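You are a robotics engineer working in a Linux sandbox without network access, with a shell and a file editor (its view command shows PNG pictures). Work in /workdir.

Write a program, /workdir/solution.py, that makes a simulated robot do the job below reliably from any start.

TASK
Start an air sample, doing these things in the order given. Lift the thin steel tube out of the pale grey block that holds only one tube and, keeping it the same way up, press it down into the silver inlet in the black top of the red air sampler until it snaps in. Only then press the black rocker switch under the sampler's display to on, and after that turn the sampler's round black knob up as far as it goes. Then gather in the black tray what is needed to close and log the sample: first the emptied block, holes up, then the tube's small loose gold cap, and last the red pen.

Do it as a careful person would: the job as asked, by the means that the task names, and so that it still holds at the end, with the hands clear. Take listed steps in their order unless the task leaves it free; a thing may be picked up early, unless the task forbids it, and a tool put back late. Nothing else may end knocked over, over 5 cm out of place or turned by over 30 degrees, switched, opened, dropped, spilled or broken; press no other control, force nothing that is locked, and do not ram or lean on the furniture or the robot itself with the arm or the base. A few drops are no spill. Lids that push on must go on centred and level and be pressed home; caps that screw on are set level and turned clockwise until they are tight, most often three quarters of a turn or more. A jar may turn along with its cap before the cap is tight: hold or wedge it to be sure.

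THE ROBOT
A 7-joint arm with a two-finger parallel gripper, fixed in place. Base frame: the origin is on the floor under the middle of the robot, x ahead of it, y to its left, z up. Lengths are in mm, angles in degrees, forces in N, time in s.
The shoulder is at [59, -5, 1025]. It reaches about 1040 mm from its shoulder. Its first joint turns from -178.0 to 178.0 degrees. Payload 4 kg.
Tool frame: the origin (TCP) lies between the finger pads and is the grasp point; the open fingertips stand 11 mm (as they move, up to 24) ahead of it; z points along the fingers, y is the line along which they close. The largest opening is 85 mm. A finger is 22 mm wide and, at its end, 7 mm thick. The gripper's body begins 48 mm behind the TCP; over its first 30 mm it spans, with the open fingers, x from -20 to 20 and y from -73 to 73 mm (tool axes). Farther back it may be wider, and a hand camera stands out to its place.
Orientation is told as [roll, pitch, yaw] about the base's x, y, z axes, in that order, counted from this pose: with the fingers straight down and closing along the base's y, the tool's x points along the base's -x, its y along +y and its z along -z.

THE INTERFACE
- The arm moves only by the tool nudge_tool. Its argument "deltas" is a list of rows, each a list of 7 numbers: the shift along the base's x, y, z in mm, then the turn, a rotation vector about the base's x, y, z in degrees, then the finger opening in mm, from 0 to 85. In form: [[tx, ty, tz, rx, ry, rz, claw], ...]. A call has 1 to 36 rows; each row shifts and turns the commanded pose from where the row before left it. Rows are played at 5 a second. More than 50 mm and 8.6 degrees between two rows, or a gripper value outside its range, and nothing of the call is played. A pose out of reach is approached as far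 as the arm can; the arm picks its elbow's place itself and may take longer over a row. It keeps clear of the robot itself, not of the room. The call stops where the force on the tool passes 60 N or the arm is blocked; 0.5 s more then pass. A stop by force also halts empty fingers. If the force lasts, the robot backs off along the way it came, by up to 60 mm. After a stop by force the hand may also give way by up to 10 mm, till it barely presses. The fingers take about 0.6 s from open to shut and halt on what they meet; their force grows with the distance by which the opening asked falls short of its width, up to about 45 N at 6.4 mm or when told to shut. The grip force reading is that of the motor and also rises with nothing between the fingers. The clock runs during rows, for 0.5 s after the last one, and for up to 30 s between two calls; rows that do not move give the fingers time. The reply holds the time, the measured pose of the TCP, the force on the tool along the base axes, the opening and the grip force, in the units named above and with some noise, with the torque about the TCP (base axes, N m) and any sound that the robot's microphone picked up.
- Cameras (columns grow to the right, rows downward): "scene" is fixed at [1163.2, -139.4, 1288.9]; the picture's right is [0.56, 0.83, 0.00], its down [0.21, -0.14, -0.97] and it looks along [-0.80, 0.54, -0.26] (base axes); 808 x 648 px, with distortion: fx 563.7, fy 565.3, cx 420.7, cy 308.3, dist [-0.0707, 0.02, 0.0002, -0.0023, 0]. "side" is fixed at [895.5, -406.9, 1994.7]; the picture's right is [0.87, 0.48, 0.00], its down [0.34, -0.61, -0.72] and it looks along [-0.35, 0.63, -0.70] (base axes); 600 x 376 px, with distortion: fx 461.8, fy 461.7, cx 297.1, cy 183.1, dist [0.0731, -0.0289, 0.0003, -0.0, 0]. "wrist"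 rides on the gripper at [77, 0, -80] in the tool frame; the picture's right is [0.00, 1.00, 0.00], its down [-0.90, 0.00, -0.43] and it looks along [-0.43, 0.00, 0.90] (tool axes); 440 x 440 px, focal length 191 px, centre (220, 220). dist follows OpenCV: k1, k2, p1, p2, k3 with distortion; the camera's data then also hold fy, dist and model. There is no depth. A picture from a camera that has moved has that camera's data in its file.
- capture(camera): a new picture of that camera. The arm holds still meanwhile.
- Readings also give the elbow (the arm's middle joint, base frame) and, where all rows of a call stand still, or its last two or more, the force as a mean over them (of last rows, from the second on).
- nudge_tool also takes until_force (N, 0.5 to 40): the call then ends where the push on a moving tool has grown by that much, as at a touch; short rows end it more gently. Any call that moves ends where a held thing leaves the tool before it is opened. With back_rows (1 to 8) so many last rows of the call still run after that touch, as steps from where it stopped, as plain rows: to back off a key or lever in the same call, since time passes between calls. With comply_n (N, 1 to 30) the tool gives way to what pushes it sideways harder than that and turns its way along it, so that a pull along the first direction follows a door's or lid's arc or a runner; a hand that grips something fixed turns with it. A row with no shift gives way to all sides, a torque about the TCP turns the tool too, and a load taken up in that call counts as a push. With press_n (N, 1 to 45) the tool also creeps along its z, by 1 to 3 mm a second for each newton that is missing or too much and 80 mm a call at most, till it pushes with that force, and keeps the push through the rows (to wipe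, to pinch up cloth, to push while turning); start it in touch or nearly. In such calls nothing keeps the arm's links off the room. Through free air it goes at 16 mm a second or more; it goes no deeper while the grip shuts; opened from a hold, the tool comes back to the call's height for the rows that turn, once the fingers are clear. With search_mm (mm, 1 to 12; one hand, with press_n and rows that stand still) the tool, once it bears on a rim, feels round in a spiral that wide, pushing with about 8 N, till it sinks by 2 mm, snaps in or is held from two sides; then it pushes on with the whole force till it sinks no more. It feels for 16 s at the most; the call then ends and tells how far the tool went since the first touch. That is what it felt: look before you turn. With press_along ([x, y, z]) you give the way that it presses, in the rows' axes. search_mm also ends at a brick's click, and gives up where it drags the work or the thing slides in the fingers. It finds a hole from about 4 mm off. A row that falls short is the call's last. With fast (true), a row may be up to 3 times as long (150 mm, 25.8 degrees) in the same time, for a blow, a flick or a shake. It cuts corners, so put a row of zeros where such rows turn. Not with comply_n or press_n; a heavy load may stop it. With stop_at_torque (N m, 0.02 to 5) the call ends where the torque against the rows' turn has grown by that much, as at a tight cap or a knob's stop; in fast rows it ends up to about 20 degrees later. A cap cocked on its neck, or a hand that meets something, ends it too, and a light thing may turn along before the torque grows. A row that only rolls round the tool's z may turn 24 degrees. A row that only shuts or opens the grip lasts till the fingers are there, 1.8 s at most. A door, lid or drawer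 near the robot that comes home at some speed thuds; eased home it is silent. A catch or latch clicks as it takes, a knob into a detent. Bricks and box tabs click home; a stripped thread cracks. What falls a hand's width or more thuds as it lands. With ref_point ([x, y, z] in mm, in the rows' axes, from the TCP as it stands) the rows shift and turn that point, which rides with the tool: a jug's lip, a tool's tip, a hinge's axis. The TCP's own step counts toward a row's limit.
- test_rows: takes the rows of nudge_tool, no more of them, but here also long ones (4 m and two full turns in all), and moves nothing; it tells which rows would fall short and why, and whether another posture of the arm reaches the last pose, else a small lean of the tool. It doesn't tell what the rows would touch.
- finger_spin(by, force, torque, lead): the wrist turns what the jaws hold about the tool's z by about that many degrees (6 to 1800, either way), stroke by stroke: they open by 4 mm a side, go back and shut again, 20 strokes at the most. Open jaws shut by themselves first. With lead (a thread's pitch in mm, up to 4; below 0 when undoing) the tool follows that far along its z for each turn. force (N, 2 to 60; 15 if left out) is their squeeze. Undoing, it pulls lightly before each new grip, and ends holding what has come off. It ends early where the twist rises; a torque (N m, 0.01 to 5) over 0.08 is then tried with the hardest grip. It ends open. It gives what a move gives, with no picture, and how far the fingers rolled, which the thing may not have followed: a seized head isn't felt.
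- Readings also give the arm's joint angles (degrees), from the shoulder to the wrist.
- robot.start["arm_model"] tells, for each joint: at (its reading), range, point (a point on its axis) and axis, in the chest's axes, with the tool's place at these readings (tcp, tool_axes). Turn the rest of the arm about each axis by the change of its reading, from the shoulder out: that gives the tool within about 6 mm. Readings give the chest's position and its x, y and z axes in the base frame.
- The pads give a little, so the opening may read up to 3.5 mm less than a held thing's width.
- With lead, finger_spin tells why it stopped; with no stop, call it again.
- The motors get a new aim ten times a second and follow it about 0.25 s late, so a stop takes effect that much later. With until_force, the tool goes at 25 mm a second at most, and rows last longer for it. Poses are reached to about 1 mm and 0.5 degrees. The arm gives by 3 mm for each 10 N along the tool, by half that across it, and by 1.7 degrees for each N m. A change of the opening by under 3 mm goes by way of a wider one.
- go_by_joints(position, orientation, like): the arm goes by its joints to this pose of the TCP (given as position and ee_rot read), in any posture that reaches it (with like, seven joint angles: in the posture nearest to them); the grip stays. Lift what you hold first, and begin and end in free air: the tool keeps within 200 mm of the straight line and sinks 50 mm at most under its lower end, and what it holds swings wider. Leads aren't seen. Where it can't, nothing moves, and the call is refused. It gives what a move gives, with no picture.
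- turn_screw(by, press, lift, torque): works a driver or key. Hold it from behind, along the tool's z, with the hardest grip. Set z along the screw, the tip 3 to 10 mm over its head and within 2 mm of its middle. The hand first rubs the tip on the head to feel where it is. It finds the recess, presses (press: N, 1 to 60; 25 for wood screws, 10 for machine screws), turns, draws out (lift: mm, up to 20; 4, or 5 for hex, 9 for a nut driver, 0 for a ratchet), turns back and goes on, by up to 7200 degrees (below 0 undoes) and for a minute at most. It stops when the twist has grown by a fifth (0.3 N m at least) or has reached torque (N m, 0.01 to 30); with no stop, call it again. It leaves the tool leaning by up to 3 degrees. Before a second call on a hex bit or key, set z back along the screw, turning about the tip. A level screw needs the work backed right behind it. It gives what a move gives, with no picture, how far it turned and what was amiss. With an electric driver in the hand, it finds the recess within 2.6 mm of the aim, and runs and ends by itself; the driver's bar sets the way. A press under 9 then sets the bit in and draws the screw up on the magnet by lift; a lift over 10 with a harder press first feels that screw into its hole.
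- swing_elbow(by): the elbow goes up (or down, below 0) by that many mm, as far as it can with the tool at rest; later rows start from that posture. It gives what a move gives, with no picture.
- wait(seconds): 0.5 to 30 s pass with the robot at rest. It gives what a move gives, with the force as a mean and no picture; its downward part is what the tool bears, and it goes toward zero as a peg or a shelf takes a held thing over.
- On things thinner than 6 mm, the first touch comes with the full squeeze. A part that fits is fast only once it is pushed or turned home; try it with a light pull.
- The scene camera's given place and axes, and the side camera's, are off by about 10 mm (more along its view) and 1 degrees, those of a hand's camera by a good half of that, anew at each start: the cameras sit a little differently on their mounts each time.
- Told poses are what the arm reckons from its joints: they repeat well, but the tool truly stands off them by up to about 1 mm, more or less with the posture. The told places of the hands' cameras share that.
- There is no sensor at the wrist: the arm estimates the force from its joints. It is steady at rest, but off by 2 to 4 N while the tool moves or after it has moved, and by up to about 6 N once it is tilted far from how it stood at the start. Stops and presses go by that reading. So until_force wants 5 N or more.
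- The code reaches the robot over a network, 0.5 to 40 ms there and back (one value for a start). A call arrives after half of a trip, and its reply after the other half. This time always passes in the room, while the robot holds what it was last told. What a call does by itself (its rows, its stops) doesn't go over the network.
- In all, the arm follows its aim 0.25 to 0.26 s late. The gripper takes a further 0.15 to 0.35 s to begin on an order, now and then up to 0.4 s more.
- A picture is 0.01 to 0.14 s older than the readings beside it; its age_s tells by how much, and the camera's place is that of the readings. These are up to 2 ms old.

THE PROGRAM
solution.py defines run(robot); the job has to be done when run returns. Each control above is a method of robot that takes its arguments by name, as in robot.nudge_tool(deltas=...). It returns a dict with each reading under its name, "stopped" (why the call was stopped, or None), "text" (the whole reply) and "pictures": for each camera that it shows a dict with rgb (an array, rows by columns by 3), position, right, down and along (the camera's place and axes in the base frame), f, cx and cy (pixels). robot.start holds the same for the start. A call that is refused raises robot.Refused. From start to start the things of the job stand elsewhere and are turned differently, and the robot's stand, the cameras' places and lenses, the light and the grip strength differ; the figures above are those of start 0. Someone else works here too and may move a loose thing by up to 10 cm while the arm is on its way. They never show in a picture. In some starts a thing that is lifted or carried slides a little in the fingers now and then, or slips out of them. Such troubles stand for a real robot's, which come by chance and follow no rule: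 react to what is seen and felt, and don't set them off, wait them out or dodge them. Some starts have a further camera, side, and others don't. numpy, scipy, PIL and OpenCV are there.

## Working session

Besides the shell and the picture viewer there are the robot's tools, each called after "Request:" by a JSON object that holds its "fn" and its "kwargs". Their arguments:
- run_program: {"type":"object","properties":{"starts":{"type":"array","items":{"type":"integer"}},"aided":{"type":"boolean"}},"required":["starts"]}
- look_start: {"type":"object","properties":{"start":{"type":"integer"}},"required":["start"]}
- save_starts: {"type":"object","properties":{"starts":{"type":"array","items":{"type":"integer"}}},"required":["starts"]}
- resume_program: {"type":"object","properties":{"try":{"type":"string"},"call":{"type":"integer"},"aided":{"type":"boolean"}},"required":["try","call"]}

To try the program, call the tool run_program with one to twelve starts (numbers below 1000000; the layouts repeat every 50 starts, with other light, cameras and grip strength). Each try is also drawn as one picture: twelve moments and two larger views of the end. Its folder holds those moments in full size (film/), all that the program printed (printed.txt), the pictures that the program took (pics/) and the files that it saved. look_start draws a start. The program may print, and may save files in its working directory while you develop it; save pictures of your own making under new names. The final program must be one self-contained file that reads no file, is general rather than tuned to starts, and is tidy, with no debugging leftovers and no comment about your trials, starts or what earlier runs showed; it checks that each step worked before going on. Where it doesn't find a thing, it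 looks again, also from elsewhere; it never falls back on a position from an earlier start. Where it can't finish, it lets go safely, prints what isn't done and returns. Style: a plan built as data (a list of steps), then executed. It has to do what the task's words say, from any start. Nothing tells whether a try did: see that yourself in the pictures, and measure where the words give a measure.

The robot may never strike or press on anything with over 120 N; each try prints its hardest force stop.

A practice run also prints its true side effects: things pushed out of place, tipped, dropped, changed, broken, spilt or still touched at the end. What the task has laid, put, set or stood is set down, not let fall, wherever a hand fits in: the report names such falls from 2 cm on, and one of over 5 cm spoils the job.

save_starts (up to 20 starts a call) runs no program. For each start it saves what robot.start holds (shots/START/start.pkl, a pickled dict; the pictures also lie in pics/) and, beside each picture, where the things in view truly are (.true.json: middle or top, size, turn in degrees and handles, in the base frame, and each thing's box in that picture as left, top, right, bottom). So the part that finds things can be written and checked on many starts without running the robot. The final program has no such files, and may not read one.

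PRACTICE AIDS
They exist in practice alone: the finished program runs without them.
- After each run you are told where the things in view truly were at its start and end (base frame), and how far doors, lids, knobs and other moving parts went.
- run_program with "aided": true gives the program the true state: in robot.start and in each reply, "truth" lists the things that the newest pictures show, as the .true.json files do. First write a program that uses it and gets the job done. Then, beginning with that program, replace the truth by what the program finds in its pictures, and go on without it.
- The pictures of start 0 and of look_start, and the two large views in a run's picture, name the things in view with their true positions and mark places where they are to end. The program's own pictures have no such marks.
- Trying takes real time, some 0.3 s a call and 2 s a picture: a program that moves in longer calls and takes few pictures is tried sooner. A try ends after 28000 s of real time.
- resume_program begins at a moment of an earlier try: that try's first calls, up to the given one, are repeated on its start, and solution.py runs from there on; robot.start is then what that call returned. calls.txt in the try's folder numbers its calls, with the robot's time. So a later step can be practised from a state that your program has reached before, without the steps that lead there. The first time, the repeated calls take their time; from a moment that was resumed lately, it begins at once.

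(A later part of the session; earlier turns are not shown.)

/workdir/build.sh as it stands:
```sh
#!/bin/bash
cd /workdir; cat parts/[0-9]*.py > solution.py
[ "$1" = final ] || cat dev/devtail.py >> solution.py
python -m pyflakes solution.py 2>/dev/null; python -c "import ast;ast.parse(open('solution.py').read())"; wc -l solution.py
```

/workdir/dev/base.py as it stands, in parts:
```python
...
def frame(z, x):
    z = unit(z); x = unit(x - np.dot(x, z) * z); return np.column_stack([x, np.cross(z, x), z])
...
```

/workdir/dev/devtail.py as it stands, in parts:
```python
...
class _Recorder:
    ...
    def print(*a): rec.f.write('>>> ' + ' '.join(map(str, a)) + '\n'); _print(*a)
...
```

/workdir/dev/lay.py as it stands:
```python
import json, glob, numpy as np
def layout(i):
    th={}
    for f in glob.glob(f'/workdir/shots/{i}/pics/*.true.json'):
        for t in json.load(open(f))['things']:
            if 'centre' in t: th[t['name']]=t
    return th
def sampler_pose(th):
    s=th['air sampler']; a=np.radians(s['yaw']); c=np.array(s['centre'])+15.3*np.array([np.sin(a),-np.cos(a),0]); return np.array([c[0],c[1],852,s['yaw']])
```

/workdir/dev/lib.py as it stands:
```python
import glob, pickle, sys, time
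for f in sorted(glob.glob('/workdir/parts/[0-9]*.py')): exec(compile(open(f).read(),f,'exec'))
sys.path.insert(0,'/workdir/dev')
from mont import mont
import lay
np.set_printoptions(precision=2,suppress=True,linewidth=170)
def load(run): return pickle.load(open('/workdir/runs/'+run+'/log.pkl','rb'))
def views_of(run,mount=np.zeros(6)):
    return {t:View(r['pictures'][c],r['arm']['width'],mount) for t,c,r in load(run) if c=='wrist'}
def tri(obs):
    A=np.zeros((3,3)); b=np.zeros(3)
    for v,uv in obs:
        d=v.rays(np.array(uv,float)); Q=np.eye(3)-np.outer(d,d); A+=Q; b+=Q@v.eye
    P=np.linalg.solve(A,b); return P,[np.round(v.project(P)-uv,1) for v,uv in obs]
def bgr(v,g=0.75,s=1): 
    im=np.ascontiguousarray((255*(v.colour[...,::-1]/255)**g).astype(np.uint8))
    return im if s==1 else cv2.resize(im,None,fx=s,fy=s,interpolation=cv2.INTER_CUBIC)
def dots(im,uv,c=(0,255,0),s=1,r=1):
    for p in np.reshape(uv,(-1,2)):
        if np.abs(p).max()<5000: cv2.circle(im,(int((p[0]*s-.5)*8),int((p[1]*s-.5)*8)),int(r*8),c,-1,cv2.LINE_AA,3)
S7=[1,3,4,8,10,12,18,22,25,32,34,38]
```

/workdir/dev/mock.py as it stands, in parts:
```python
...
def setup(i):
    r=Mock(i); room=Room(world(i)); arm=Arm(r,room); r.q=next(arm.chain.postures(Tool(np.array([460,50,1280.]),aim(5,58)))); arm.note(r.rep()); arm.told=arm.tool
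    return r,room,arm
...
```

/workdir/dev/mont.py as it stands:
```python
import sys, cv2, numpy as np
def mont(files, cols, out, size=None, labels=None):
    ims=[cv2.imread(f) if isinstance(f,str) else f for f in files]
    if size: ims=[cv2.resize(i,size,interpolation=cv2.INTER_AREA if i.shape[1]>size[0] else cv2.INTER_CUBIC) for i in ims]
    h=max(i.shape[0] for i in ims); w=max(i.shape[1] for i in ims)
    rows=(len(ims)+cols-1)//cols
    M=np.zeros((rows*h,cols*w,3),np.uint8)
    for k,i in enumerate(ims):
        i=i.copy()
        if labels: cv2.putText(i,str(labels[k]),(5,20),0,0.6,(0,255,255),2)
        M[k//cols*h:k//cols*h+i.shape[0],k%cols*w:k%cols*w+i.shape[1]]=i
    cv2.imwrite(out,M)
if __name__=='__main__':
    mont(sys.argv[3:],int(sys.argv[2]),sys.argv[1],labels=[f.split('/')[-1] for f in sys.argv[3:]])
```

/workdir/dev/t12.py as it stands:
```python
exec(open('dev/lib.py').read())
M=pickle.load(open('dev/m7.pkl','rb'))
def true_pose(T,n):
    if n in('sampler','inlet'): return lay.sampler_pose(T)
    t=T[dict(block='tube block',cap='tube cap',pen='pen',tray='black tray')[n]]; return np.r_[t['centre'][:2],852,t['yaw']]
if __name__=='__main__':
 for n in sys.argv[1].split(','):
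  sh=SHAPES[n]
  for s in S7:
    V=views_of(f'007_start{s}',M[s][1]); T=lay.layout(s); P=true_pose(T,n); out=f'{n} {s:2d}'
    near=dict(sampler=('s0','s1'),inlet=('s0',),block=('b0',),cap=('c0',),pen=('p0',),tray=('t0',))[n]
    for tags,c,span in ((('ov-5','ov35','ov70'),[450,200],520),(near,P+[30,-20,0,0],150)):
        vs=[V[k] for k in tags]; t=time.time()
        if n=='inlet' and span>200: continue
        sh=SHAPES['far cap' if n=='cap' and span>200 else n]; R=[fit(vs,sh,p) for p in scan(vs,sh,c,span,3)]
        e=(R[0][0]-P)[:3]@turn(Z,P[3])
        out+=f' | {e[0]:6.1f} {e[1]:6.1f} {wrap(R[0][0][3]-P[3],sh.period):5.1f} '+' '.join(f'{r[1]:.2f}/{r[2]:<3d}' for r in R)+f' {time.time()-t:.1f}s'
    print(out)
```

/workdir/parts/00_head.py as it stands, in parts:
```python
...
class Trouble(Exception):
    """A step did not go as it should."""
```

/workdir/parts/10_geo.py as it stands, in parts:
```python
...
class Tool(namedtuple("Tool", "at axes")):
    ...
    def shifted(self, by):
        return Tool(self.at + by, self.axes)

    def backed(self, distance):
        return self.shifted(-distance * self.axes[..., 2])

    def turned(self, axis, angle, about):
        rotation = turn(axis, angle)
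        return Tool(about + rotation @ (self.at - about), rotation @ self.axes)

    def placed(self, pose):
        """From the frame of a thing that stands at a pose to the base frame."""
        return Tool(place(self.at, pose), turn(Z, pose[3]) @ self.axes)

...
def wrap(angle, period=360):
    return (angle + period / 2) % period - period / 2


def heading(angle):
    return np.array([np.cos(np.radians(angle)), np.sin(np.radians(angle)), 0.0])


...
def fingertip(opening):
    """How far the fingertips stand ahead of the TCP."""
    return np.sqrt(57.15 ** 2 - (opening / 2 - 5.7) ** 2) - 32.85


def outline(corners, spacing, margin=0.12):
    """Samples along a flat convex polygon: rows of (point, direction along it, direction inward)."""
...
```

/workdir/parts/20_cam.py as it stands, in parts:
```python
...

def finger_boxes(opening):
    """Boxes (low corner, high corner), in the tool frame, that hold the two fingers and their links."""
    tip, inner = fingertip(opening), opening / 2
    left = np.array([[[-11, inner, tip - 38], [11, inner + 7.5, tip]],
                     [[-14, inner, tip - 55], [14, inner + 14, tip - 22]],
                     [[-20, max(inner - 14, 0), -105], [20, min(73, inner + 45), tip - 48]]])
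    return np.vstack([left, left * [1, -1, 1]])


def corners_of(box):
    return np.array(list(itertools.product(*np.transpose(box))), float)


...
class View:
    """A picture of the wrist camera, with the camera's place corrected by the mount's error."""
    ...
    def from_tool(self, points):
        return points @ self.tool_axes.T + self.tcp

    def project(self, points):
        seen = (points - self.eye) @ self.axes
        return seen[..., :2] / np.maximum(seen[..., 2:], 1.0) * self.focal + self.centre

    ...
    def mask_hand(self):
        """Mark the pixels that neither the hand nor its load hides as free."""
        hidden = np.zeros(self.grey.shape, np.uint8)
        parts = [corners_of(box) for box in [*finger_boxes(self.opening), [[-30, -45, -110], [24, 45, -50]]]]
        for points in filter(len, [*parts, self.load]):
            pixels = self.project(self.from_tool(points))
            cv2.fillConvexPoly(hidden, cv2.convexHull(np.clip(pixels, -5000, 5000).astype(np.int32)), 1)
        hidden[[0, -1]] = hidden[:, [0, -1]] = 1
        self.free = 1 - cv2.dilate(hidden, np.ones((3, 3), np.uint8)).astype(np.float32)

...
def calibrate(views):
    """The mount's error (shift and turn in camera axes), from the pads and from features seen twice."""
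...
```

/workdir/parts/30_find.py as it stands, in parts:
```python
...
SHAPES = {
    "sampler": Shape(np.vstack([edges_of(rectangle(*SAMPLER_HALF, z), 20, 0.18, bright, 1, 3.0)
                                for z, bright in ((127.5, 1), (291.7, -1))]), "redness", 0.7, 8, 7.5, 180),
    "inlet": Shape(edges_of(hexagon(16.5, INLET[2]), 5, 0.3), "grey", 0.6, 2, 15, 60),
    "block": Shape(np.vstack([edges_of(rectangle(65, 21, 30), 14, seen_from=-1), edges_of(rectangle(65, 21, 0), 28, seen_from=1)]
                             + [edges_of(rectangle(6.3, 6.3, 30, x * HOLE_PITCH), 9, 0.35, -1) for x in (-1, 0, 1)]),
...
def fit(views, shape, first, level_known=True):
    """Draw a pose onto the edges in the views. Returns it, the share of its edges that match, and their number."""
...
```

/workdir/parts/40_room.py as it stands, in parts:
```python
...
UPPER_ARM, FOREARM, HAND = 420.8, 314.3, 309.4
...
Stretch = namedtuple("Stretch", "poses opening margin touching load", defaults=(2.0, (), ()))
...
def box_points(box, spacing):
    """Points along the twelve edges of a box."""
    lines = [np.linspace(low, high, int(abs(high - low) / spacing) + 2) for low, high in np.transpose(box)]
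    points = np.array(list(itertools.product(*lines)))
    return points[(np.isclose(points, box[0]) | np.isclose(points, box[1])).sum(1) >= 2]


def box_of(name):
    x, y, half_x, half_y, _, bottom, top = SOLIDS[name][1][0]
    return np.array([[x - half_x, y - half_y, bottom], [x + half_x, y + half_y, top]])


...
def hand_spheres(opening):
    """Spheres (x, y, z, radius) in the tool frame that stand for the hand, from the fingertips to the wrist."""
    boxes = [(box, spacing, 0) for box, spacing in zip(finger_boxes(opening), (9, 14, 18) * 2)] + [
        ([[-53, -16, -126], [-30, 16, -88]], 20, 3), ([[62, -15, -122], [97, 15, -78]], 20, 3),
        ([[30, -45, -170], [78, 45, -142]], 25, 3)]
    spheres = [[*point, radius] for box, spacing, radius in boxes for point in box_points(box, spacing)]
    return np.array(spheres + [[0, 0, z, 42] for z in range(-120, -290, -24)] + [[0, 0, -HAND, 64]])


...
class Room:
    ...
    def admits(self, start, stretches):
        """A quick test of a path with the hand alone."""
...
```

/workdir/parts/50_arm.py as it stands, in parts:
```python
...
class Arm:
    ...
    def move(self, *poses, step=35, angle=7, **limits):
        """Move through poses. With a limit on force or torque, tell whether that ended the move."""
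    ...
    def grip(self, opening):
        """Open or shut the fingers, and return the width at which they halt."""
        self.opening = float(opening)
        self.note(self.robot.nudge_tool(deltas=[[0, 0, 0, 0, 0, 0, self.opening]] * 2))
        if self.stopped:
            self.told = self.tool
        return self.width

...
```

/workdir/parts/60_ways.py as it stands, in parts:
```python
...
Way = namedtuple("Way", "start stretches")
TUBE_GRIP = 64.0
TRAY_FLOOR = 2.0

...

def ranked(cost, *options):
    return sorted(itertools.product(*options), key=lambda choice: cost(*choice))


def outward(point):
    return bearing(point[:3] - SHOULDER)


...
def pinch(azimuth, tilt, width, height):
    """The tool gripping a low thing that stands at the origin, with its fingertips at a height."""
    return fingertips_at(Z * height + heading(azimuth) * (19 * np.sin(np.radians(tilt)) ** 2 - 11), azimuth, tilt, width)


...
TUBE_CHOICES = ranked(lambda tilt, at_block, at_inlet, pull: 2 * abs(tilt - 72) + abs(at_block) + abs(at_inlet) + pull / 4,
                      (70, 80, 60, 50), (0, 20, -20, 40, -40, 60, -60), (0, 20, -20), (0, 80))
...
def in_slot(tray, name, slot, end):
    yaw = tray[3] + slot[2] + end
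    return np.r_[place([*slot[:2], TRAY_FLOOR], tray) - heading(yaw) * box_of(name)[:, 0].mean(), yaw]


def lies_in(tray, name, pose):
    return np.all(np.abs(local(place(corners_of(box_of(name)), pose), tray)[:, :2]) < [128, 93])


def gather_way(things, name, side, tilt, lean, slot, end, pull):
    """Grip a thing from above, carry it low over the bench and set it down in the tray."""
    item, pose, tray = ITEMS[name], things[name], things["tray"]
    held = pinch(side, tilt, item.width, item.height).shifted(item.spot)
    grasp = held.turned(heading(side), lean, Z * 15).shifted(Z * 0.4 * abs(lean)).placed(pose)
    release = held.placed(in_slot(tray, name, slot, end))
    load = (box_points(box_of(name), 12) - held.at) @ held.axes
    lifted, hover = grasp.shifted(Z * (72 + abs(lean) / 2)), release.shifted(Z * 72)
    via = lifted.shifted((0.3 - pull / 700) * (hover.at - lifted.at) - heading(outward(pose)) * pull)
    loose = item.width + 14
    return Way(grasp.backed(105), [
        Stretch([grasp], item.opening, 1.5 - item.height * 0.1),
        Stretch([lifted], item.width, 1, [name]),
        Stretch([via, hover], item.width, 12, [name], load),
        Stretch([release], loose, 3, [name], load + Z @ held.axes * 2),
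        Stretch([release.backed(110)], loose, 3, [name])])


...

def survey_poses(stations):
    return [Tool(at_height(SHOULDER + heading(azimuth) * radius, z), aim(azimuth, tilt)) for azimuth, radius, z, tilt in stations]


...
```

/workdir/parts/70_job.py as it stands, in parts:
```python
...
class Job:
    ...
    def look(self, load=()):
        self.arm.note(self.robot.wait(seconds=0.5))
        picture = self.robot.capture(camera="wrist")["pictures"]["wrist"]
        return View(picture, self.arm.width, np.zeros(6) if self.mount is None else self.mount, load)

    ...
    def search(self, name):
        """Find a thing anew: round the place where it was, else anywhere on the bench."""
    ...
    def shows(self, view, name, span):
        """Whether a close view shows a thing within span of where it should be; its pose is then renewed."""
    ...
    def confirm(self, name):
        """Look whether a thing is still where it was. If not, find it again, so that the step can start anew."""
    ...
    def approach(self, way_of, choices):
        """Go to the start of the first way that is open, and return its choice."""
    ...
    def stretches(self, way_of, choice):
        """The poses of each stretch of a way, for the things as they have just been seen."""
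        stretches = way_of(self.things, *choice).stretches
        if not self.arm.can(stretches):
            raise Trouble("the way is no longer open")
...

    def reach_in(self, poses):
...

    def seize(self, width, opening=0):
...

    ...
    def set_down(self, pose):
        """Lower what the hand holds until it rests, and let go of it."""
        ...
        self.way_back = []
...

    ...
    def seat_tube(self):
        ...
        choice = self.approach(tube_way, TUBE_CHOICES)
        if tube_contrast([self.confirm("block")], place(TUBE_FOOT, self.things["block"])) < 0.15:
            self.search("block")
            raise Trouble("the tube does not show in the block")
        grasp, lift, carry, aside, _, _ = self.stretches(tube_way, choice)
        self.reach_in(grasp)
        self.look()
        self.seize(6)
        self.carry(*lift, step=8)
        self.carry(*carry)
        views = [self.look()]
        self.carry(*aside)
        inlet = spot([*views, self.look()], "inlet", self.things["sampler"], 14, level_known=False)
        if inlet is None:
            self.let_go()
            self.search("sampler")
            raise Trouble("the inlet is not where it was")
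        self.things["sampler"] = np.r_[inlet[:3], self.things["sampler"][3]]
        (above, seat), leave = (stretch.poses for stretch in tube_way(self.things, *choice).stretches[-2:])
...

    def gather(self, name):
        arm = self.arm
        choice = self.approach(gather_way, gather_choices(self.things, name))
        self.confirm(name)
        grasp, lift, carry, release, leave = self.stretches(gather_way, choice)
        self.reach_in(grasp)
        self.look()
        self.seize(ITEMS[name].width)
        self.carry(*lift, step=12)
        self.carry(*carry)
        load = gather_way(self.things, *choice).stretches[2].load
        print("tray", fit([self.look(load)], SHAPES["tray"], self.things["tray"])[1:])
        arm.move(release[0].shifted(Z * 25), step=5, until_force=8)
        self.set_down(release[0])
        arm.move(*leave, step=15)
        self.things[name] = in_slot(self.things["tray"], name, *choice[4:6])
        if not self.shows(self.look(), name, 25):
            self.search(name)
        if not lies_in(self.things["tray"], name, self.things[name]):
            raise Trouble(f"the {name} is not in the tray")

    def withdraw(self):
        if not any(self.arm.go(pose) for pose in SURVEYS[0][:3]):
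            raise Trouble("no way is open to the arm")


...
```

View /workdir/dev/a.png

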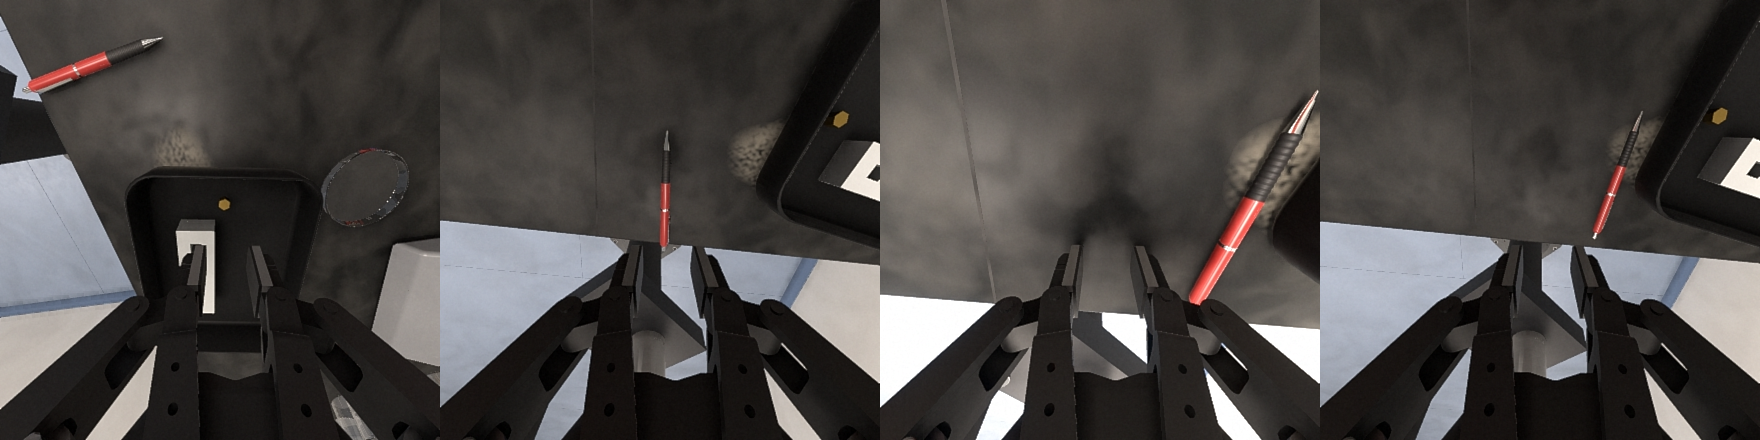

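```bash
cd /workdir && cat > dev/t20.py <<'E'
exec(open('/workdir/dev/lib.py').read())
start,calls=pickle.load(open('runs/010_start0/calls.pkl','rb'))
def views(calls,mount=np.zeros(6)):
    out=[]
    for n,k,r in calls:
        if n=='wait': w=r['width']
        if n=='capture': out.append(View(r['pictures']['wrist'],w,mount))
    return out
V=views(calls); mount=calibrate(V[:6]); print(mount); V=views(calls,mount)
print([round(v.opening) for v in V])
ims=[]
for k in (0,25,11):
    v=V[k]; o=v.opening; inner,tip=o/2,fingertip(o)
    d=np.radians(40)-np.arcsin((inner-5.7)/57.15)
    dy,dz=30.6+31.5*np.cos(d)+4.1*np.sin(d),-83.5+31.5*np.sin(d)-4.1*np.cos(d)
    im=bgr(v,0.4,2)
    for s in (-1,1):
        for x,c in ((14,(0,255,0)),(7,(0,255,255))):
            P=np.array([[x,s*(inner+25.5),tip-51],[x,s*(inner+7.5),tip-44.5],[x,s*dy,dz],[x,s*30.6,-83.5]])
            dots(im,v.project(v.from_tool(P)),c,2,3)
    cs,_=cv2.findContours((1-v.free).astype(np.uint8),cv2.RETR_LIST,cv2.CHAIN_APPROX_NONE); cv2.drawContours(im,[c*2 for c in cs],-1,(255,0,0),1)
    ims.append(im[400:])
mont(ims,2,'dev/a.png')
E
python3 dev/t20.py; ls runs/010_start0/film
```

```text
[-5.33  0.47 -0.62  0.01  0.17 -0.73]
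[85, 85, 85, 85, 85, 85, 40, 40, 6, 6, 40, 0, 48, 48, 49, 48, 62, 62, 42, 56, 36, 36, 13, 27, 32, 32, 32, 32, 32]
00_0s.png
01_19s.png
02_43s.png
03_58s.png
04_80s.png
05_104s.png
06_127s.png
07_152s.png
08_180s.png
09_202s.png
10_241s.png
11_276s.png
```

View /workdir/dev/a.png

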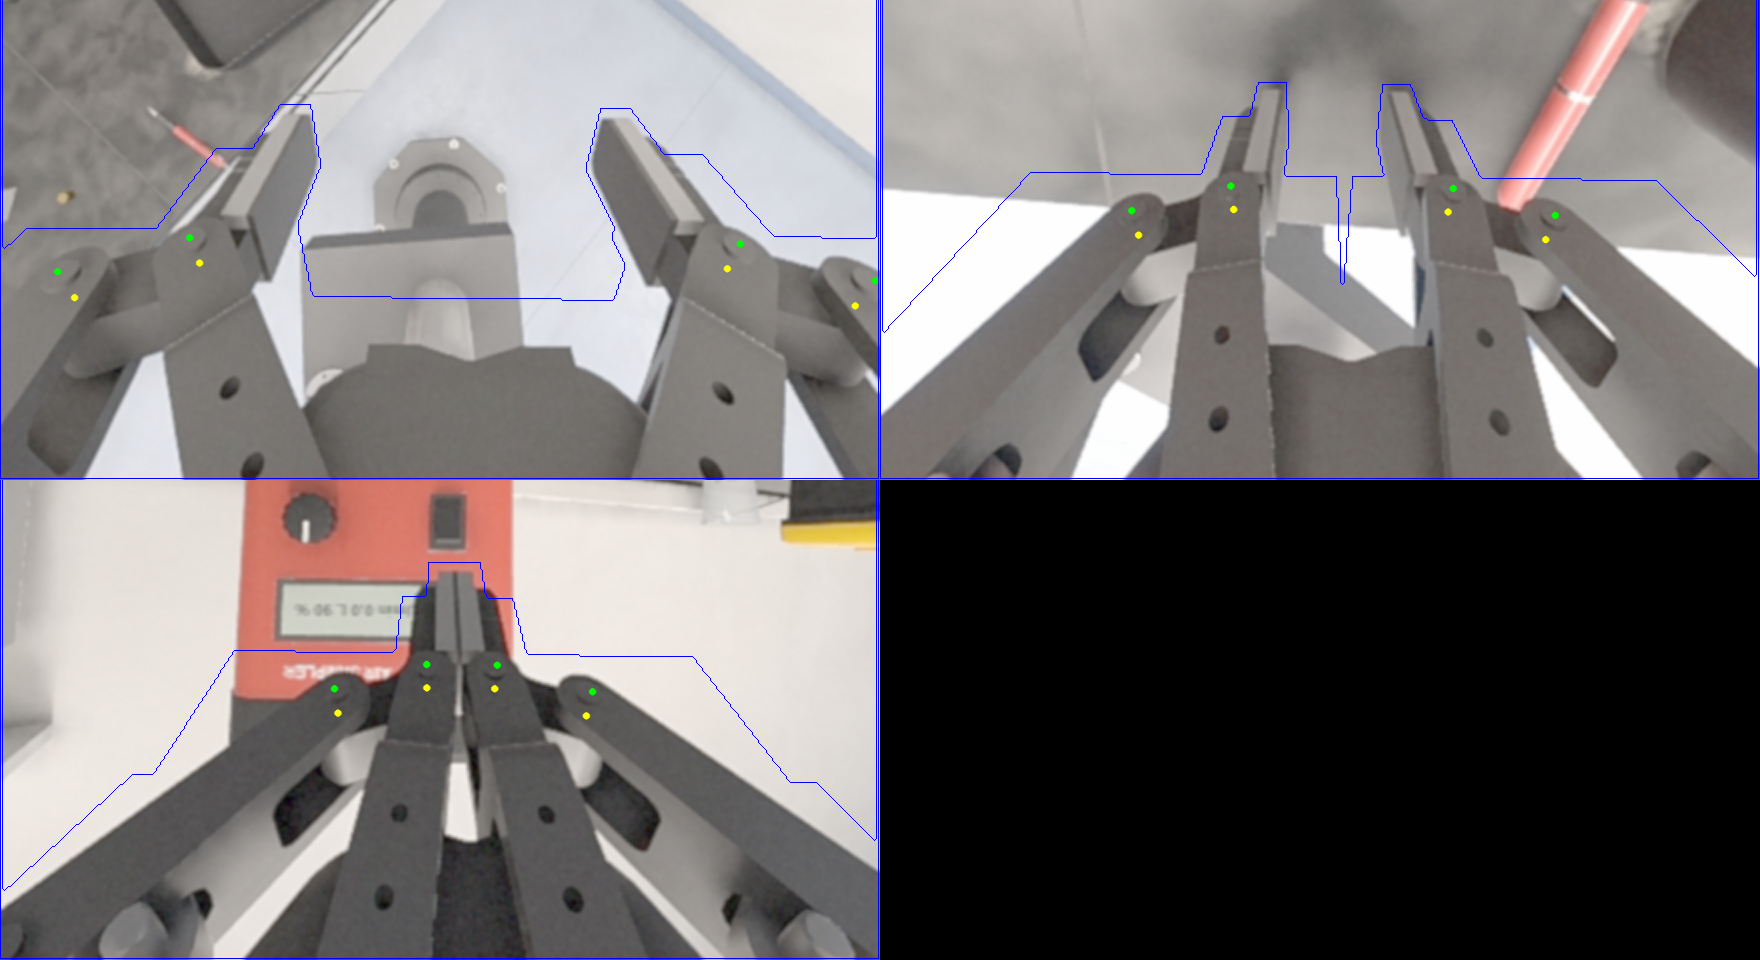

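```bash
cd /workdir && python3 - <<'E'
import re
def sub(path, old, new):
    s=open(path).read(); assert s.count(old)==1,(path,old[:50],s.count(old)); open(path,'w').write(s.replace(old,new))
s=open('parts/20_cam.py').read()
old=s[s.index('def finger_boxes'):s.index('def corners_of')]
sub('parts/20_cam.py',old,'''def finger_parts(opening):
    """Convex pieces that hold the fingers and their links, each as the corners of its two faces in the tool frame."""
    tip, inner = fingertip(opening), opening / 2
    knuckle = (62 + opening / 12, -64 - opening / 4)
    profiles = [(11, [(inner, tip), (inner + 7.5, tip), (inner + 14, tip - 32), (inner + 14, tip - 38), (inner, tip - 38)]),
                (15, [(inner, tip - 38), (inner + 14, tip - 38), (inner + 30, tip - 46), knuckle, (42, -100), (20, -100)]),
                (20, [(inner, tip - 52), (inner + 15, tip - 52), (24, -85), (5, -85)])]
    return [np.array([[[x, side * y, z] for y, z in profile] for x in (-half, half)]) for half, profile in profiles for side in (-1, 1)]


''')
sub('parts/20_cam.py','''        parts = [corners_of(box) for box in [*finger_boxes(self.opening), [[-30, -45, -110], [24, 45, -50]]]]
        for points in filter(len, [*parts, self.load]):
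            pixels = self.project(self.from_tool(points))
''','''        for points in filter(len, [*finger_parts(self.opening), corners_of([[-30, -45, -110], [24, 45, -50]]), self.load]):
            pixels = self.project(self.from_tool(points.reshape(-1, 3)))
''')
sub('parts/40_room.py','''    boxes = [(box, spacing, 0) for box, spacing in zip(finger_boxes(opening), (9, 14, 18) * 2)] + [
        ([[-53, -16, -126], [-30, 16, -88]], 20, 3), ([[62, -15, -122], [97, 15, -78]], 20, 3),
        ([[30, -45, -170], [78, 45, -142]], 25, 3)]
    spheres = [[*point, radius] for box, spacing, radius in boxes for point in box_points(box, spacing)]
    return np.array(spheres + [[0, 0, z, 42] for z in range(-120, -290, -24)] + [[0, 0, -HAND, 64]])
''','''    faces = [face for part in finger_parts(opening)[:4] for face in (*part, part.mean(0))]
    fingers = [[*point, 0] for face in faces for point in outline(face, 10, 0)[:, 0]]
    fittings = [[[-53, -16, -126], [-30, 16, -88]], [[62, -15, -122], [97, 15, -78]], [[30, -45, -170], [78, 45, -142]]]
    camera = [[*point, 3] for box in fittings for point in box_points(box, 22)]
    return np.unique(fingers + camera + [[0, 0, z, 42] for z in range(-105, -290, -23)] + [[0, 0, -HAND, 64]], axis=0)
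''')
E
python3 - <<'E'
exec(open('/workdir/dev/lib.py').read())
print(len(hand_spheres(40)))
E
sed -i 's/^    for s in (-1,1):$/    for s in ():/' dev/t20.py; python3 dev/t20.py; cat dev/t19.py | head -40
```

```text
230
[-5.33  0.48 -0.62  0.01  0.17 -0.73]
[85, 85, 85, 85, 85, 85, 40, 40, 6, 6, 40, 0, 48, 48, 49, 48, 62, 62, 42, 56, 36, 36, 13, 27, 32, 32, 32, 32, 32]
import re
exec(open('/workdir/dev/mock.py').read())
SW={1:24,3:66,4:48,5:48,10:-48,14:-60,21:-48,23:-36,25:-66,29:-48,31:60,38:-48,39:24}
for i in range(int(sys.argv[1]),int(sys.argv[2])):
    r,room,arm=setup(i); th=room.things; out=[f'{i}']; th['tube']=th['sampler']+np.r_[INLET,0]
    if i in SW:
        for goal in (SW[i],-SW[i]):
            while abs(goal)>5:
                ch=leg_choices(th,goal); w,t=first(arm,leg_way,ch); out.append(re.sub(r'\.\d{3,}','',t))
                if not w: break
                p=ch[int(t.split(':')[0])][0]; goal-=p; th['sampler']=th['sampler']+[0,0,0,p]
        th['sampler']=th['inlet']; out.append('\n    ')
    for n in ('block','cap','pen'):
        ch=gather_choices(th,n); w,t=first(arm,lambda th,*c:gather_way(th,n,*c),ch); out.append(t)
        if w:
            c=ch[int(t.split(':')[0])]; yaw=th['tray'][3]+c[3][2]+c[4]; th[n]=np.r_[place([*c[3][:2],2],th['tray'])-heading(yaw)*box_of(n)[:,0].mean(),yaw]
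    print(' | '.join(out),flush=True)
```

View /workdir/dev/a.png

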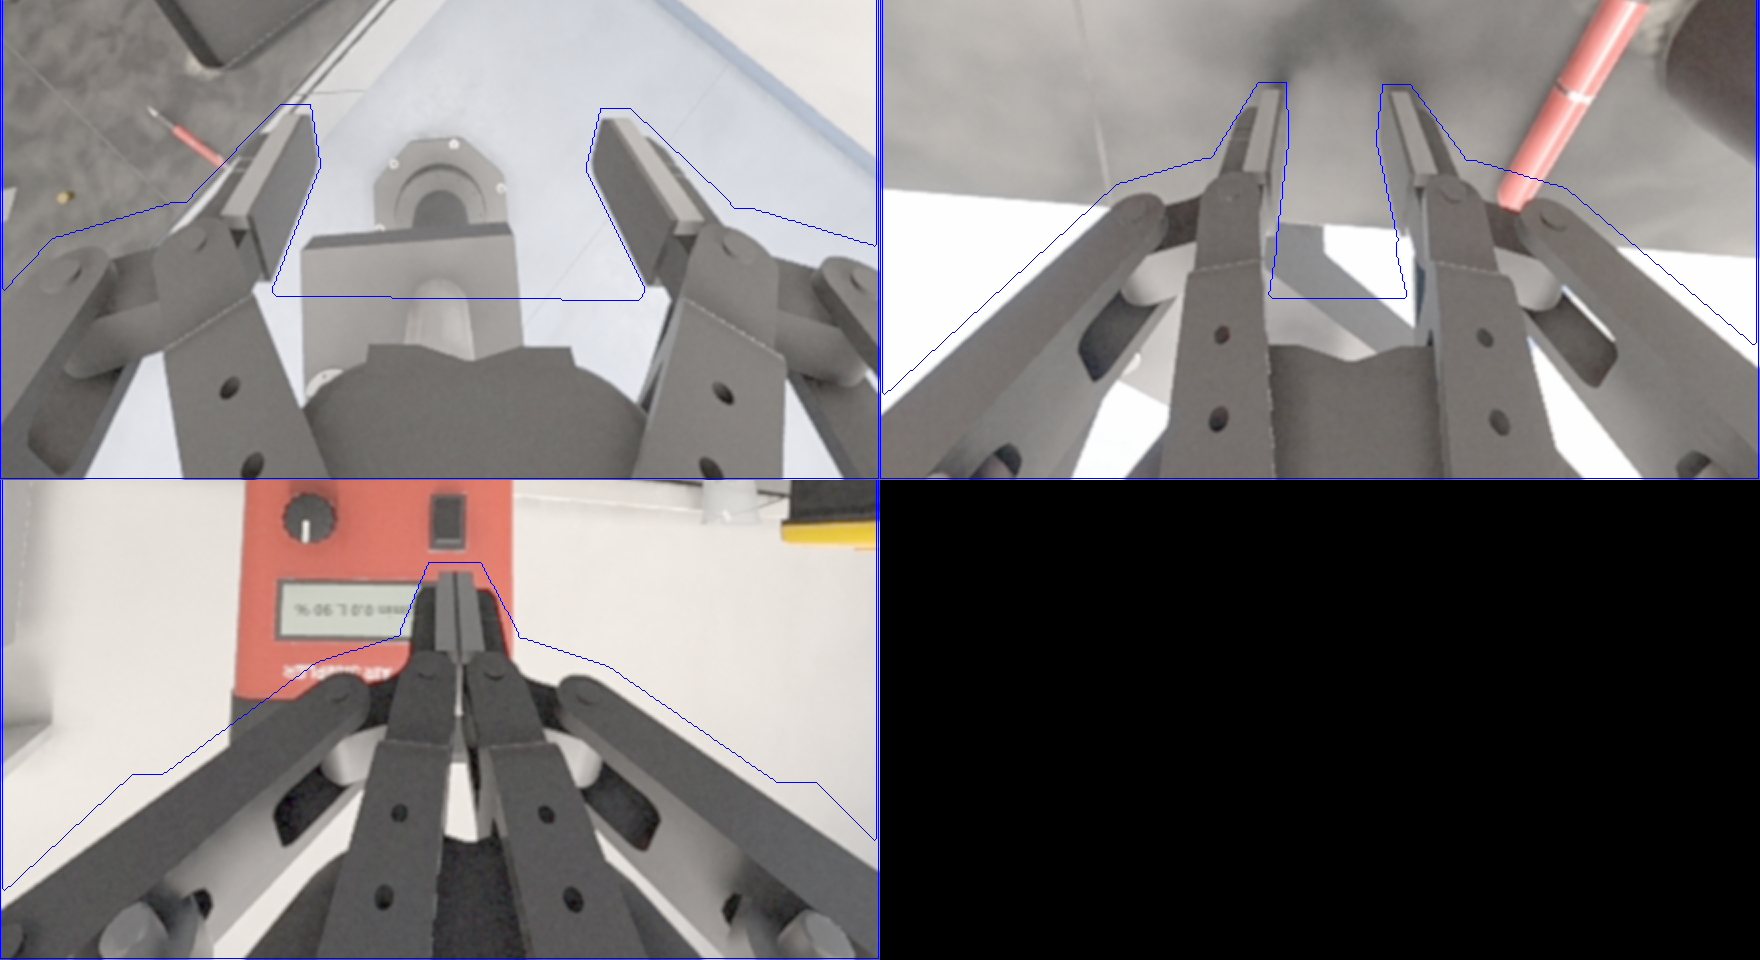

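```bash
cd /workdir && cat > dev/ed.py <<'E'
def sub(path, old, new):
    path='/workdir/parts/'+path; s=open(path).read(); assert s.count(old)==1,(path,old[:60],s.count(old)); open(path,'w').write(s.replace(old,new))
def between(path, a, b, new):
    path='/workdir/parts/'+path; s=open(path).read(); i=s.index(a); j=s.index(b,i+1) if b else len(s); open(path,'w').write(s[:i]+new+s[j:])
E
python3 - <<'E'
exec(open('dev/ed.py').read())
between('60_ways.py','TRAY_FLOOR = 2.0','def ranked','''TRAY_FLOOR = 4.0

# spots: where along it the thing may be gripped; height: of the fingertips above its underside; period: of its
# symmetry; slots: its possible places in the tray, as (x, y, yaw).
Item = namedtuple("Item", "width height period spots openings leans slots")
ITEMS = {
    "block": Item(42, 8.0, 180, (0, 25, -25), (62, 51), (0, 12, -12, 22, -22), [(0, 32, 0), (0, -32, 0), (58, 0, 90), (-58, 0, 90)]),
    "cap": Item(11, 2.5, 60, (0,), (36, 22), (0,), [(x, 0, yaw) for x in (90, -90, 45, -45) for yaw in (30, 0)]),
    "pen": Item(10, 2.0, 180, (14, -8, 36, -28, 56), (32, 19), (0,),
                [(0, y, 0) for y in (38, -38, 55, -55)] + [(x, 0, 90) for x in (15, -15, 60, -60)]),
}
Grip = namedtuple("Grip", "side tilt lean spot opening")


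''')
between('60_ways.py','def gather_way','def survey_poses','''def holding(name, grip):
    """The tool's pose in the frame of a thing that it holds."""
    return pinch(grip.side, grip.tilt, ITEMS[name].width, ITEMS[name].height).shifted(X * grip.spot)


def pick_way(things, name, grip):
    """Grip a thing from above and lift it."""
    item = ITEMS[name]
    grasp = holding(name, grip).turned(heading(grip.side), grip.lean, Z * 15).shifted(Z * 0.4 * abs(grip.lean)).placed(things[name])
    return Way(grasp.backed(105), [
        Stretch([grasp], grip.opening, 1.5 - item.height * 0.1),
        Stretch([grasp.shifted(Z * (72 + abs(grip.lean) / 2))], item.width, 1, [name])])


def gather_way(things, name, grip, slot, end, pull):
    """Pick a thing up, carry it low over the bench and set it down in the tray."""
    start, picking = pick_way(things, name, grip)
    held, width = holding(name, grip), ITEMS[name].width
    release = held.placed(in_slot(things["tray"], name, slot, end))
    load = (box_points(box_of(name), 12) - held.at) @ held.axes
    lifted, hover = picking[-1].poses[-1], release.shifted(Z * 70)
    via = lifted.shifted((0.3 - pull / 700) * (hover.at - lifted.at) - heading(outward(things[name])) * pull)
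    return Way(start, [
        *picking,
        Stretch([via, hover], width, 12, [name], load),
        Stretch([release], width + 14, 3, [name], load + Z @ held.axes * 2),
        Stretch([release.backed(110)], width + 14, 3, [name])])


def gather_choices(room, name):
    """The choices for a thing, by how little the hand leans and turns."""
    item, pose, tray = ITEMS[name], room.things[name], room.things["tray"]

    def cost(_, grip, slot, end, pull):
        first, last = pose[3] + grip.side, tray[3] + slot[2] + end + grip.side
        turning = abs(wrap(first - outward(pose))) + abs(wrap(last - outward(tray))) + abs(wrap(last - first))
        awkward = grip.tilt + 4 * abs(grip.lean) + abs(grip.spot - item.spots[0]) + 2 * (item.openings[0] - grip.opening)
        return turning / 8 + awkward + pull / 4 + 2 * item.slots.index(slot)

    sides = range(0, 360, item.period)
    grips = itertools.starmap(Grip, itertools.product(sides, (0, 18, 36, 50), item.leans, item.spots, item.openings))
    grips = [grip for grip in grips if room.admits(*pick_way(room.things, name, grip))]
    return ranked(cost, [name], grips, item.slots, sides, (0, 70, 140, 210))


''')
between('70_job.py','    def gather(self','    def withdraw','''    def gather(self, name):
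        arm = self.arm
        choice = self.approach(gather_way, gather_choices(self.room, name))
        self.confirm(name)
        grasp, lift, carry, release, leave = self.stretches(gather_way, choice)
        self.reach_in(grasp)
        self.look()
        self.seize(ITEMS[name].width)
        self.carry(*lift, step=12)
        self.look()
        self.carry(*carry)
        self.look()
        arm.move(release[0].shifted(Z * 25), step=5, until_force=8)
        self.set_down(release[0])
        arm.move(*leave, step=15)
        self.things[name] = in_slot(self.things["tray"], name, *choice[2:4])
        view = self.look()
        print("tray", name, fit([view], SHAPES["tray"], self.things["tray"])[1:])
        if not self.shows(view, name, 25):
            self.search(name)
        if not lies_in(self.things["tray"], name, self.things[name]):
            raise Trouble(f"the {name} is not in the tray")

''')
sub('70_job.py','''        self.carry(*lift, step=8)
''','''        self.carry(*lift, step=8)
        self.look()
''')
E
cat > dev/t21.py <<'E'
import re
exec(open('/workdir/dev/mock.py').read())
SW={1:24,3:66,4:48,5:48,10:-48,14:-60,21:-48,23:-36,25:-66,29:-48,31:60,38:-48,39:24}
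class J: pass
for i in range(int(sys.argv[1]),int(sys.argv[2])):
    r,room,arm=setup(i); th=room.things; out=[f'{i}']; th.pop('tube'); th.pop('inlet')
    w,t=first(arm,tube_way,TUBE_CHOICES); out.append(t); room.absent=['tube']
    for n in ('block','cap','pen'):
        t0=time.time(); ch=gather_choices(room,n); t1=time.time()-t0; w,t=first(arm,gather_way,ch); out.append(re.sub(r"Grip|\w+=|'\w+',",'',t)+f'+{t1:.1f}')
        if w:
            c=ch[int(t.split(':')[0])]; th[n]=in_slot(th['tray'],n,*c[2:4])
    print(' | '.join(out),flush=True)
E
(python3 dev/t21.py 0 20 > /tmp/a.txt & python3 dev/t21.py 20 40 > /tmp/b.txt; wait); cat /tmp/a.txt /tmp/b.txt | cut -c1-230
```

```text
0 | 0:(70,0,0,0) JJJJ 0.1s | 3:((180,0,0,0,62),(0,-32,0),0,0) JJJJJ 0.2s+0.3 | 25:((120,0,0,0,36),(90,0,0),60,0)  0.4s+0.1 | 4:((0,0,0,14,32),(0,38,0),180,0)  0.2s+0.2
1 | 1:(80,0,0,0) JJJJJ 0.3s | 0:((0,18,0,0,62),(58,0,90),0,0) JJJJ 0.1s+0.3 | 3:((120,0,0,0,36),(-90,0,30),300,0)  0.1s+0.1 | 8:((0,0,0,14,32),(-15,0,90),0,0)  0.2s+0.2
2 | 1:(80,0,0,0) JJJJ 0.3s | 0:((180,18,0,0,62),(58,0,90),0,0) JJJJ 0.1s+0.3 | 4:((120,0,0,0,36),(-90,0,30),120,0)  0.2s+0.1 | 10:((180,0,0,14,32),(-15,0,90),0,0)  0.2s+0.2
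3 | 5:(70,20,0,0) JJJJJ 0.6s | 0:((0,18,0,0,62),(58,0,90),180,0) JJJJJJ 0.2s+0.3 | 4:((60,0,0,0,36),(-90,0,30),180,0)  0.2s+0.1 | 9:((180,0,0,14,32),(-15,0,90),0,0)  0.2s+0.2
4 | 5:(70,20,0,0) JJJJJ 0.5s | 17:((180,0,0,0,62),(58,0,90),0,70) JJJJJJ 0.6s+0.3 | 67:((0,0,0,0,36),(-45,0,30),120,0)  0.9s+0.1 | 21:((0,0,0,14,32),(-15,0,90),0,0)  0.4s+0.1
5 | 5:(70,20,0,0) JJJ 0.2s | 0:((180,0,0,0,62),(58,0,90),180,0)  0.1s+0.4 | 2:((120,0,0,0,36),(-90,0,30),300,0)  0.1s+0.1 | 6:((180,0,0,14,32),(-15,0,90),180,0)  0.2s+0.2
6 | 5:(70,20,0,0) JJJ 0.2s | 0:((0,0,0,0,62),(0,32,0),0,0) JJJJJ 0.1s+0.3 | 3:((120,0,0,0,36),(90,0,0),240,0)  0.1s+0.1 | 2:((180,0,0,14,32),(0,-38,0),180,0)  0.1s+0.2
7 | 0:(70,0,0,0) JJJJ 0.1s | 0:((180,0,0,0,62),(58,0,90),0,0) JJJ 0.1s+0.4 | 5:((120,0,0,0,36),(-90,0,30),120,0)  0.2s+0.1 | 5:((180,0,0,14,32),(-15,0,90),0,0)  0.2s+0.2
8 | 3:(70,0,20,0) JJJJJJ 0.5s | 0:((0,36,0,0,62),(58,0,90),180,0) JJJJJ 0.2s+0.2 | 25:((180,0,0,0,36),(-90,0,30),60,0)  0.4s+0.1 | 8:((180,0,0,14,32),(-15,0,90),0,0)  0.2s+0.2
9 | 6:(70,-20,0,0) JJJJJJJ 0.9s | 14:((180,18,0,0,62),(-58,0,90),180,70) JJJJJ 0.3s+0.3 | 16:((180,0,0,0,36),(90,0,30),240,0)  0.3s+0.1 | 0:((180,0,0,14,32),(15,0,90),180,0)  0.1s+0.1
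10 | 3:(70,0,20,0) JJJJJJ 0.6s | 2:((0,18,12,0,62),(0,32,0),180,70) JJJJ 0.2s+0.2 | 31:((180,0,0,0,36),(90,0,0),0,0)  0.5s+0.1 | 1:((180,0,0,14,32),(0,-38,0),0,0)  0.1s+0.2
11 | 0:(70,0,0,0) JJJJ 0.1s | 0:((180,18,0,0,62),(58,0,90),180,0)  0.1s+0.3 | 3:((120,0,0,0,36),(-90,0,30),300,0)  0.1s+0.1 | 1:((180,0,0,14,32),(-15,0,90),180,0)  0.1s+0.2
12 | 5:(70,20,0,0) JJJJJ 0.5s | 0:((180,0,0,0,62),(58,0,90),180,0) JJJJ 0.2s+0.4 | 4:((120,0,0,0,36),(-90,0,30),300,0)  0.2s+0.1 | 1:((180,0,0,14,32),(-15,0,90),180,0)  0.1s+0.2
13 | 3:(70,0,20,0) JJJJJJ 0.6s | 69:((180,18,-12,0,62),(-58,0,90),180,140) JJJJ 0.8s+0.2 | 273:((0,0,0,0,36),(45,0,30),240,70) JJJJJJ 2.4s+0.1 | 4:((0,0,0,14,32),(15,0,90),180,0)  0.2s+0.2
14 | 5:(70,20,0,0) JJJJJ 0.5s | 4:((180,0,0,0,62),(0,32,0),0,0) JJJJJJ 0.3s+0.3 | 20:((60,0,0,0,36),(90,0,0),120,0)  0.4s+0.1 | 4:((180,0,0,14,32),(0,-38,0),0,0)  0.2s+0.2
15 | 0:(70,0,0,0) JJJJ 0.1s | 0:((180,0,12,0,62),(0,32,0),0,0) JJJ 0.1s+0.2 | 1:((120,0,0,0,36),(90,0,0),60,0)  0.1s+0.1 | 1:((180,0,0,14,32),(0,-38,0),0,0)  0.1s+0.2
16 | 1:(80,0,0,0) JJJJJ 0.3s | 11:((180,0,0,0,62),(0,32,0),180,70) JJJJJJ 0.3s+0.4 | 7:((120,0,0,0,36),(-90,0,0),240,0)  0.2s+0.1 | 1:((0,0,0,14,32),(0,-38,0),0,0)  0.1s+0.2
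17 | 1:(80,0,0,0) JJJJJJJJJ 0.3s | 0:((0,18,0,0,62),(58,0,90),0,0) JJJJJ 0.2s+0.3 | 4:((60,0,0,0,36),(-90,0,30),0,0)  0.2s+0.1 | 6:((0,0,0,14,32),(-15,0,90),0,0)  0.2s+0.2
18 | 16:(70,20,20,0) JJJJJJJJ 0.6s | 0:((180,0,0,0,62),(0,32,0),180,0) JJJJJJJJJJJJJ 0.4s+0.5 | 45:((180,0,0,0,36),(90,0,0),180,0)  0.7s+0.1 | 5:((0,0,0,14,32),(0,-38,0),180,0)  0.2s+0.2
19 | 5:(70,20,0,0) JJJ 0.2s | 0:((180,0,0,0,62),(58,0,90),180,0) JJJJJJ 0.2s+0.4 | 4:((120,0,0,0,36),(-90,0,30),300,0)  0.2s+0.1 | 3:((0,0,0,14,32),(-15,0,90),0,0)  0.1s+0.2
20 | 5:(70,20,0,0) JJJJJJJ 0.2s | 0:((0,0,0,0,62),(0,32,0),180,0) JJJJJJ 0.2s+0.3 | 1:((120,0,0,0,36),(90,0,0),60,0)  0.1s+0.1 | 1:((0,0,0,14,32),(0,-38,0),180,0)  0.1s+0.2
21 | 1:(80,0,0,0) JJJJJJJJJ 0.3s | 0:((0,18,0,0,62),(0,32,0),180,0) JJJJ 0.1s+0.3 | 3:((120,0,0,0,36),(90,0,0),60,0)  0.2s+0.1 | 1:((0,0,0,14,32),(0,-38,0),180,0)  0.1s+0.2
22 | 5:(70,20,0,0) JJJJJ 0.2s | 0:((0,18,0,0,62),(58,0,90),180,0) JJJJJJ 0.4s+0.3 | 32:((180,0,0,0,36),(-90,0,30),60,0)  0.5s+0.1 | 1:((180,0,0,14,32),(-15,0,90),0,0)  0.1s+0.1
23 | 0:(70,0,0,0) JJJJ 0.1s | 0:((180,18,0,0,62),(58,0,90),0,0) JJJ 0.1s+0.3 | 3:((120,0,0,0,36),(-90,0,30),120,0)  0.1s+0.1 | 1:((180,0,0,14,32),(-15,0,90),0,0)  0.1s+0.2
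24 | 0:(70,0,0,0) JJJJ 0.1s | 6:((180,0,12,0,62),(-58,0,90),0,0) JJJ 0.2s+0.2 | 10:((120,0,0,0,36),(45,0,30),240,0)  0.2s+0.1 | 8:((180,0,0,14,32),(15,0,90),0,0)  0.2s+0.2
25 | 21:(70,40,0,0) JJJJ 0.3s | 0:((0,0,0,0,62),(0,32,0),0,0)  0.1s+0.4 | 9:((60,0,0,0,36),(90,0,0),300,0)  0.2s+0.1 | 2:((180,0,0,14,32),(0,-38,0),180,0)  0.1s+0.2
26 | 26:(60,20,0,0) JJJ 0.3s | 79:((0,0,0,0,62),(0,32,0),180,210) JJJJJJ 1.2s+0.4 | 9:((180,0,0,0,36),(90,0,0),0,0) JJJJJ 0.3s+0.1 | 1:((180,0,0,14,32),(0,-38,0),0,0)  0.1s+0.1
27 | 5:(70,20,0,0) JJJJ 0.1s | 0:((0,0,0,0,62),(0,32,0),180,0)  0.1s+0.4 | 3:((120,0,0,0,36),(90,0,0),60,0)  0.1s+0.1 | 1:((180,0,0,14,32),(0,-38,0),0,0)  0.1s+0.2
28 | 5:(70,20,0,0) JJJJJ 0.5s | 16:((0,18,0,0,62),(0,32,0),0,70) JJJJ 0.4s+0.3 | 7:((120,36,0,0,36),(90,0,30),180,0) JJJJJJ 0.2s+0.1 | 5:((180,0,0,14,32),(0,-38,0),180,0)  0.2s+0.1
29 | 5:(70,20,0,0) JJJJJ 0.7s | 1:((0,0,0,0,62),(0,-32,0),0,0) JJJJJJ 1.6s+0.3 | 31:((120,0,0,0,36),(90,0,0),60,0)  0.5s+0.1 | 4:((180,0,0,14,32),(0,38,0),180,0)  0.2s+0.2
30 | 0:(70,0,0,0) JJJJJJJJ 0.2s | 1:((0,18,0,0,62),(0,32,0),0,0) JJJJJ 0.2s+0.3 | 168:((180,0,0,0,36),(90,0,0),180,70) JJJJJ 1.9s+0.1 | 6:((180,0,0,14,32),(0,-38,0),0,0)  0.2s+0.1
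31 | 1:(80,0,0,0) JJJJJJJJJ 0.3s | 0:((0,18,0,0,62),(0,32,0),0,0) JJJJ 0.1s+0.3 | 3:((120,0,0,0,36),(90,0,0),240,0)  0.2s+0.1 | 1:((0,0,0,14,32),(0,-38,0),0,0)  0.1s+0.1
32 | 22:(70,-40,0,0) JJJ 0.5s | 0:((0,0,0,0,62),(0,32,0),0,0) JJJJJ 0.1s+0.4 | 1:((120,0,0,0,36),(90,0,0),240,0)  0.1s+0.1 | 1:((0,0,0,14,32),(0,-38,0),0,0)  0.1s+0.2
33 | 5:(70,20,0,0) JJJJJ 0.6s | 0:((0,18,0,0,62),(58,0,90),180,0) JJJJJ 0.4s+0.3 | 29:((180,0,0,0,36),(-90,0,30),60,0)  0.4s+0.1 | 3:((180,0,0,14,32),(-15,0,90),0,0)  0.1s+0.2
34 | 0:(70,0,0,0) JJJJ 0.1s | 0:((180,18,0,0,62),(0,32,0),0,0) JJJ 0.1s+0.3 | 1:((120,0,0,0,36),(90,0,0),60,0)  0.1s+0.1 | 12:((180,18,0,36,32),(0,-38,0),0,0)  0.3s+0.2
35 | 5:(70,20,0,0) JJJ 0.2s | 11:((180,0,0,0,62),(0,32,0),180,70) JJJJJJJ 0.7s+0.4 | 32:((60,0,0,0,36),(90,0,0),120,0)  0.5s+0.1 | 3:((180,0,0,14,32),(0,-38,0),180,0)  0.2s+0.2
36 | 0:(70,0,0,0) JJJJ 0.1s | 1:((0,0,0,0,62),(0,32,0),0,0) JJJJJ 0.2s+0.3 | 31:((60,0,0,0,36),(-90,0,0),300,0)  0.4s+0.1 | 1:((0,0,0,14,32),(0,-38,0),0,0)  0.1s+0.2
37 | 16:(70,20,20,0) JJJJJJJJ 0.5s | 0:((0,0,0,0,62),(0,32,0),0,0) JJJJJJJJJJ 0.2s+0.4 | 24:((60,36,0,0,36),(90,0,30),240,0)  0.4s+0.1 | 2:((0,0,0,14,32),(0,-38,0),0,0)  0.1s+0.2
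38 | 5:(70,20,0,0) JJJJJ 0.2s | 0:((0,18,0,0,62),(58,0,90),0,0)  0.2s+0.3 | 4:((120,0,0,0,36),(-90,0,30),300,0)  0.2s+0.2 | 13:((180,0,0,14,32),(-15,0,90),180,0)  0.3s+0.2
39 | 5:(70,20,0,0) JJJJJ 0.5s | 0:((0,18,0,0,62),(0,32,0),0,0)  0.1s+0.4 | 2:((120,0,0,0,36),(90,0,0),240,0)  0.1s+0.2 | 1:((180,0,0,14,32),(0,-38,0),180,0)  0.1s+0.2
```

```bash
cd /workdir && ./build.sh
```

```text
1345 solution.py
```

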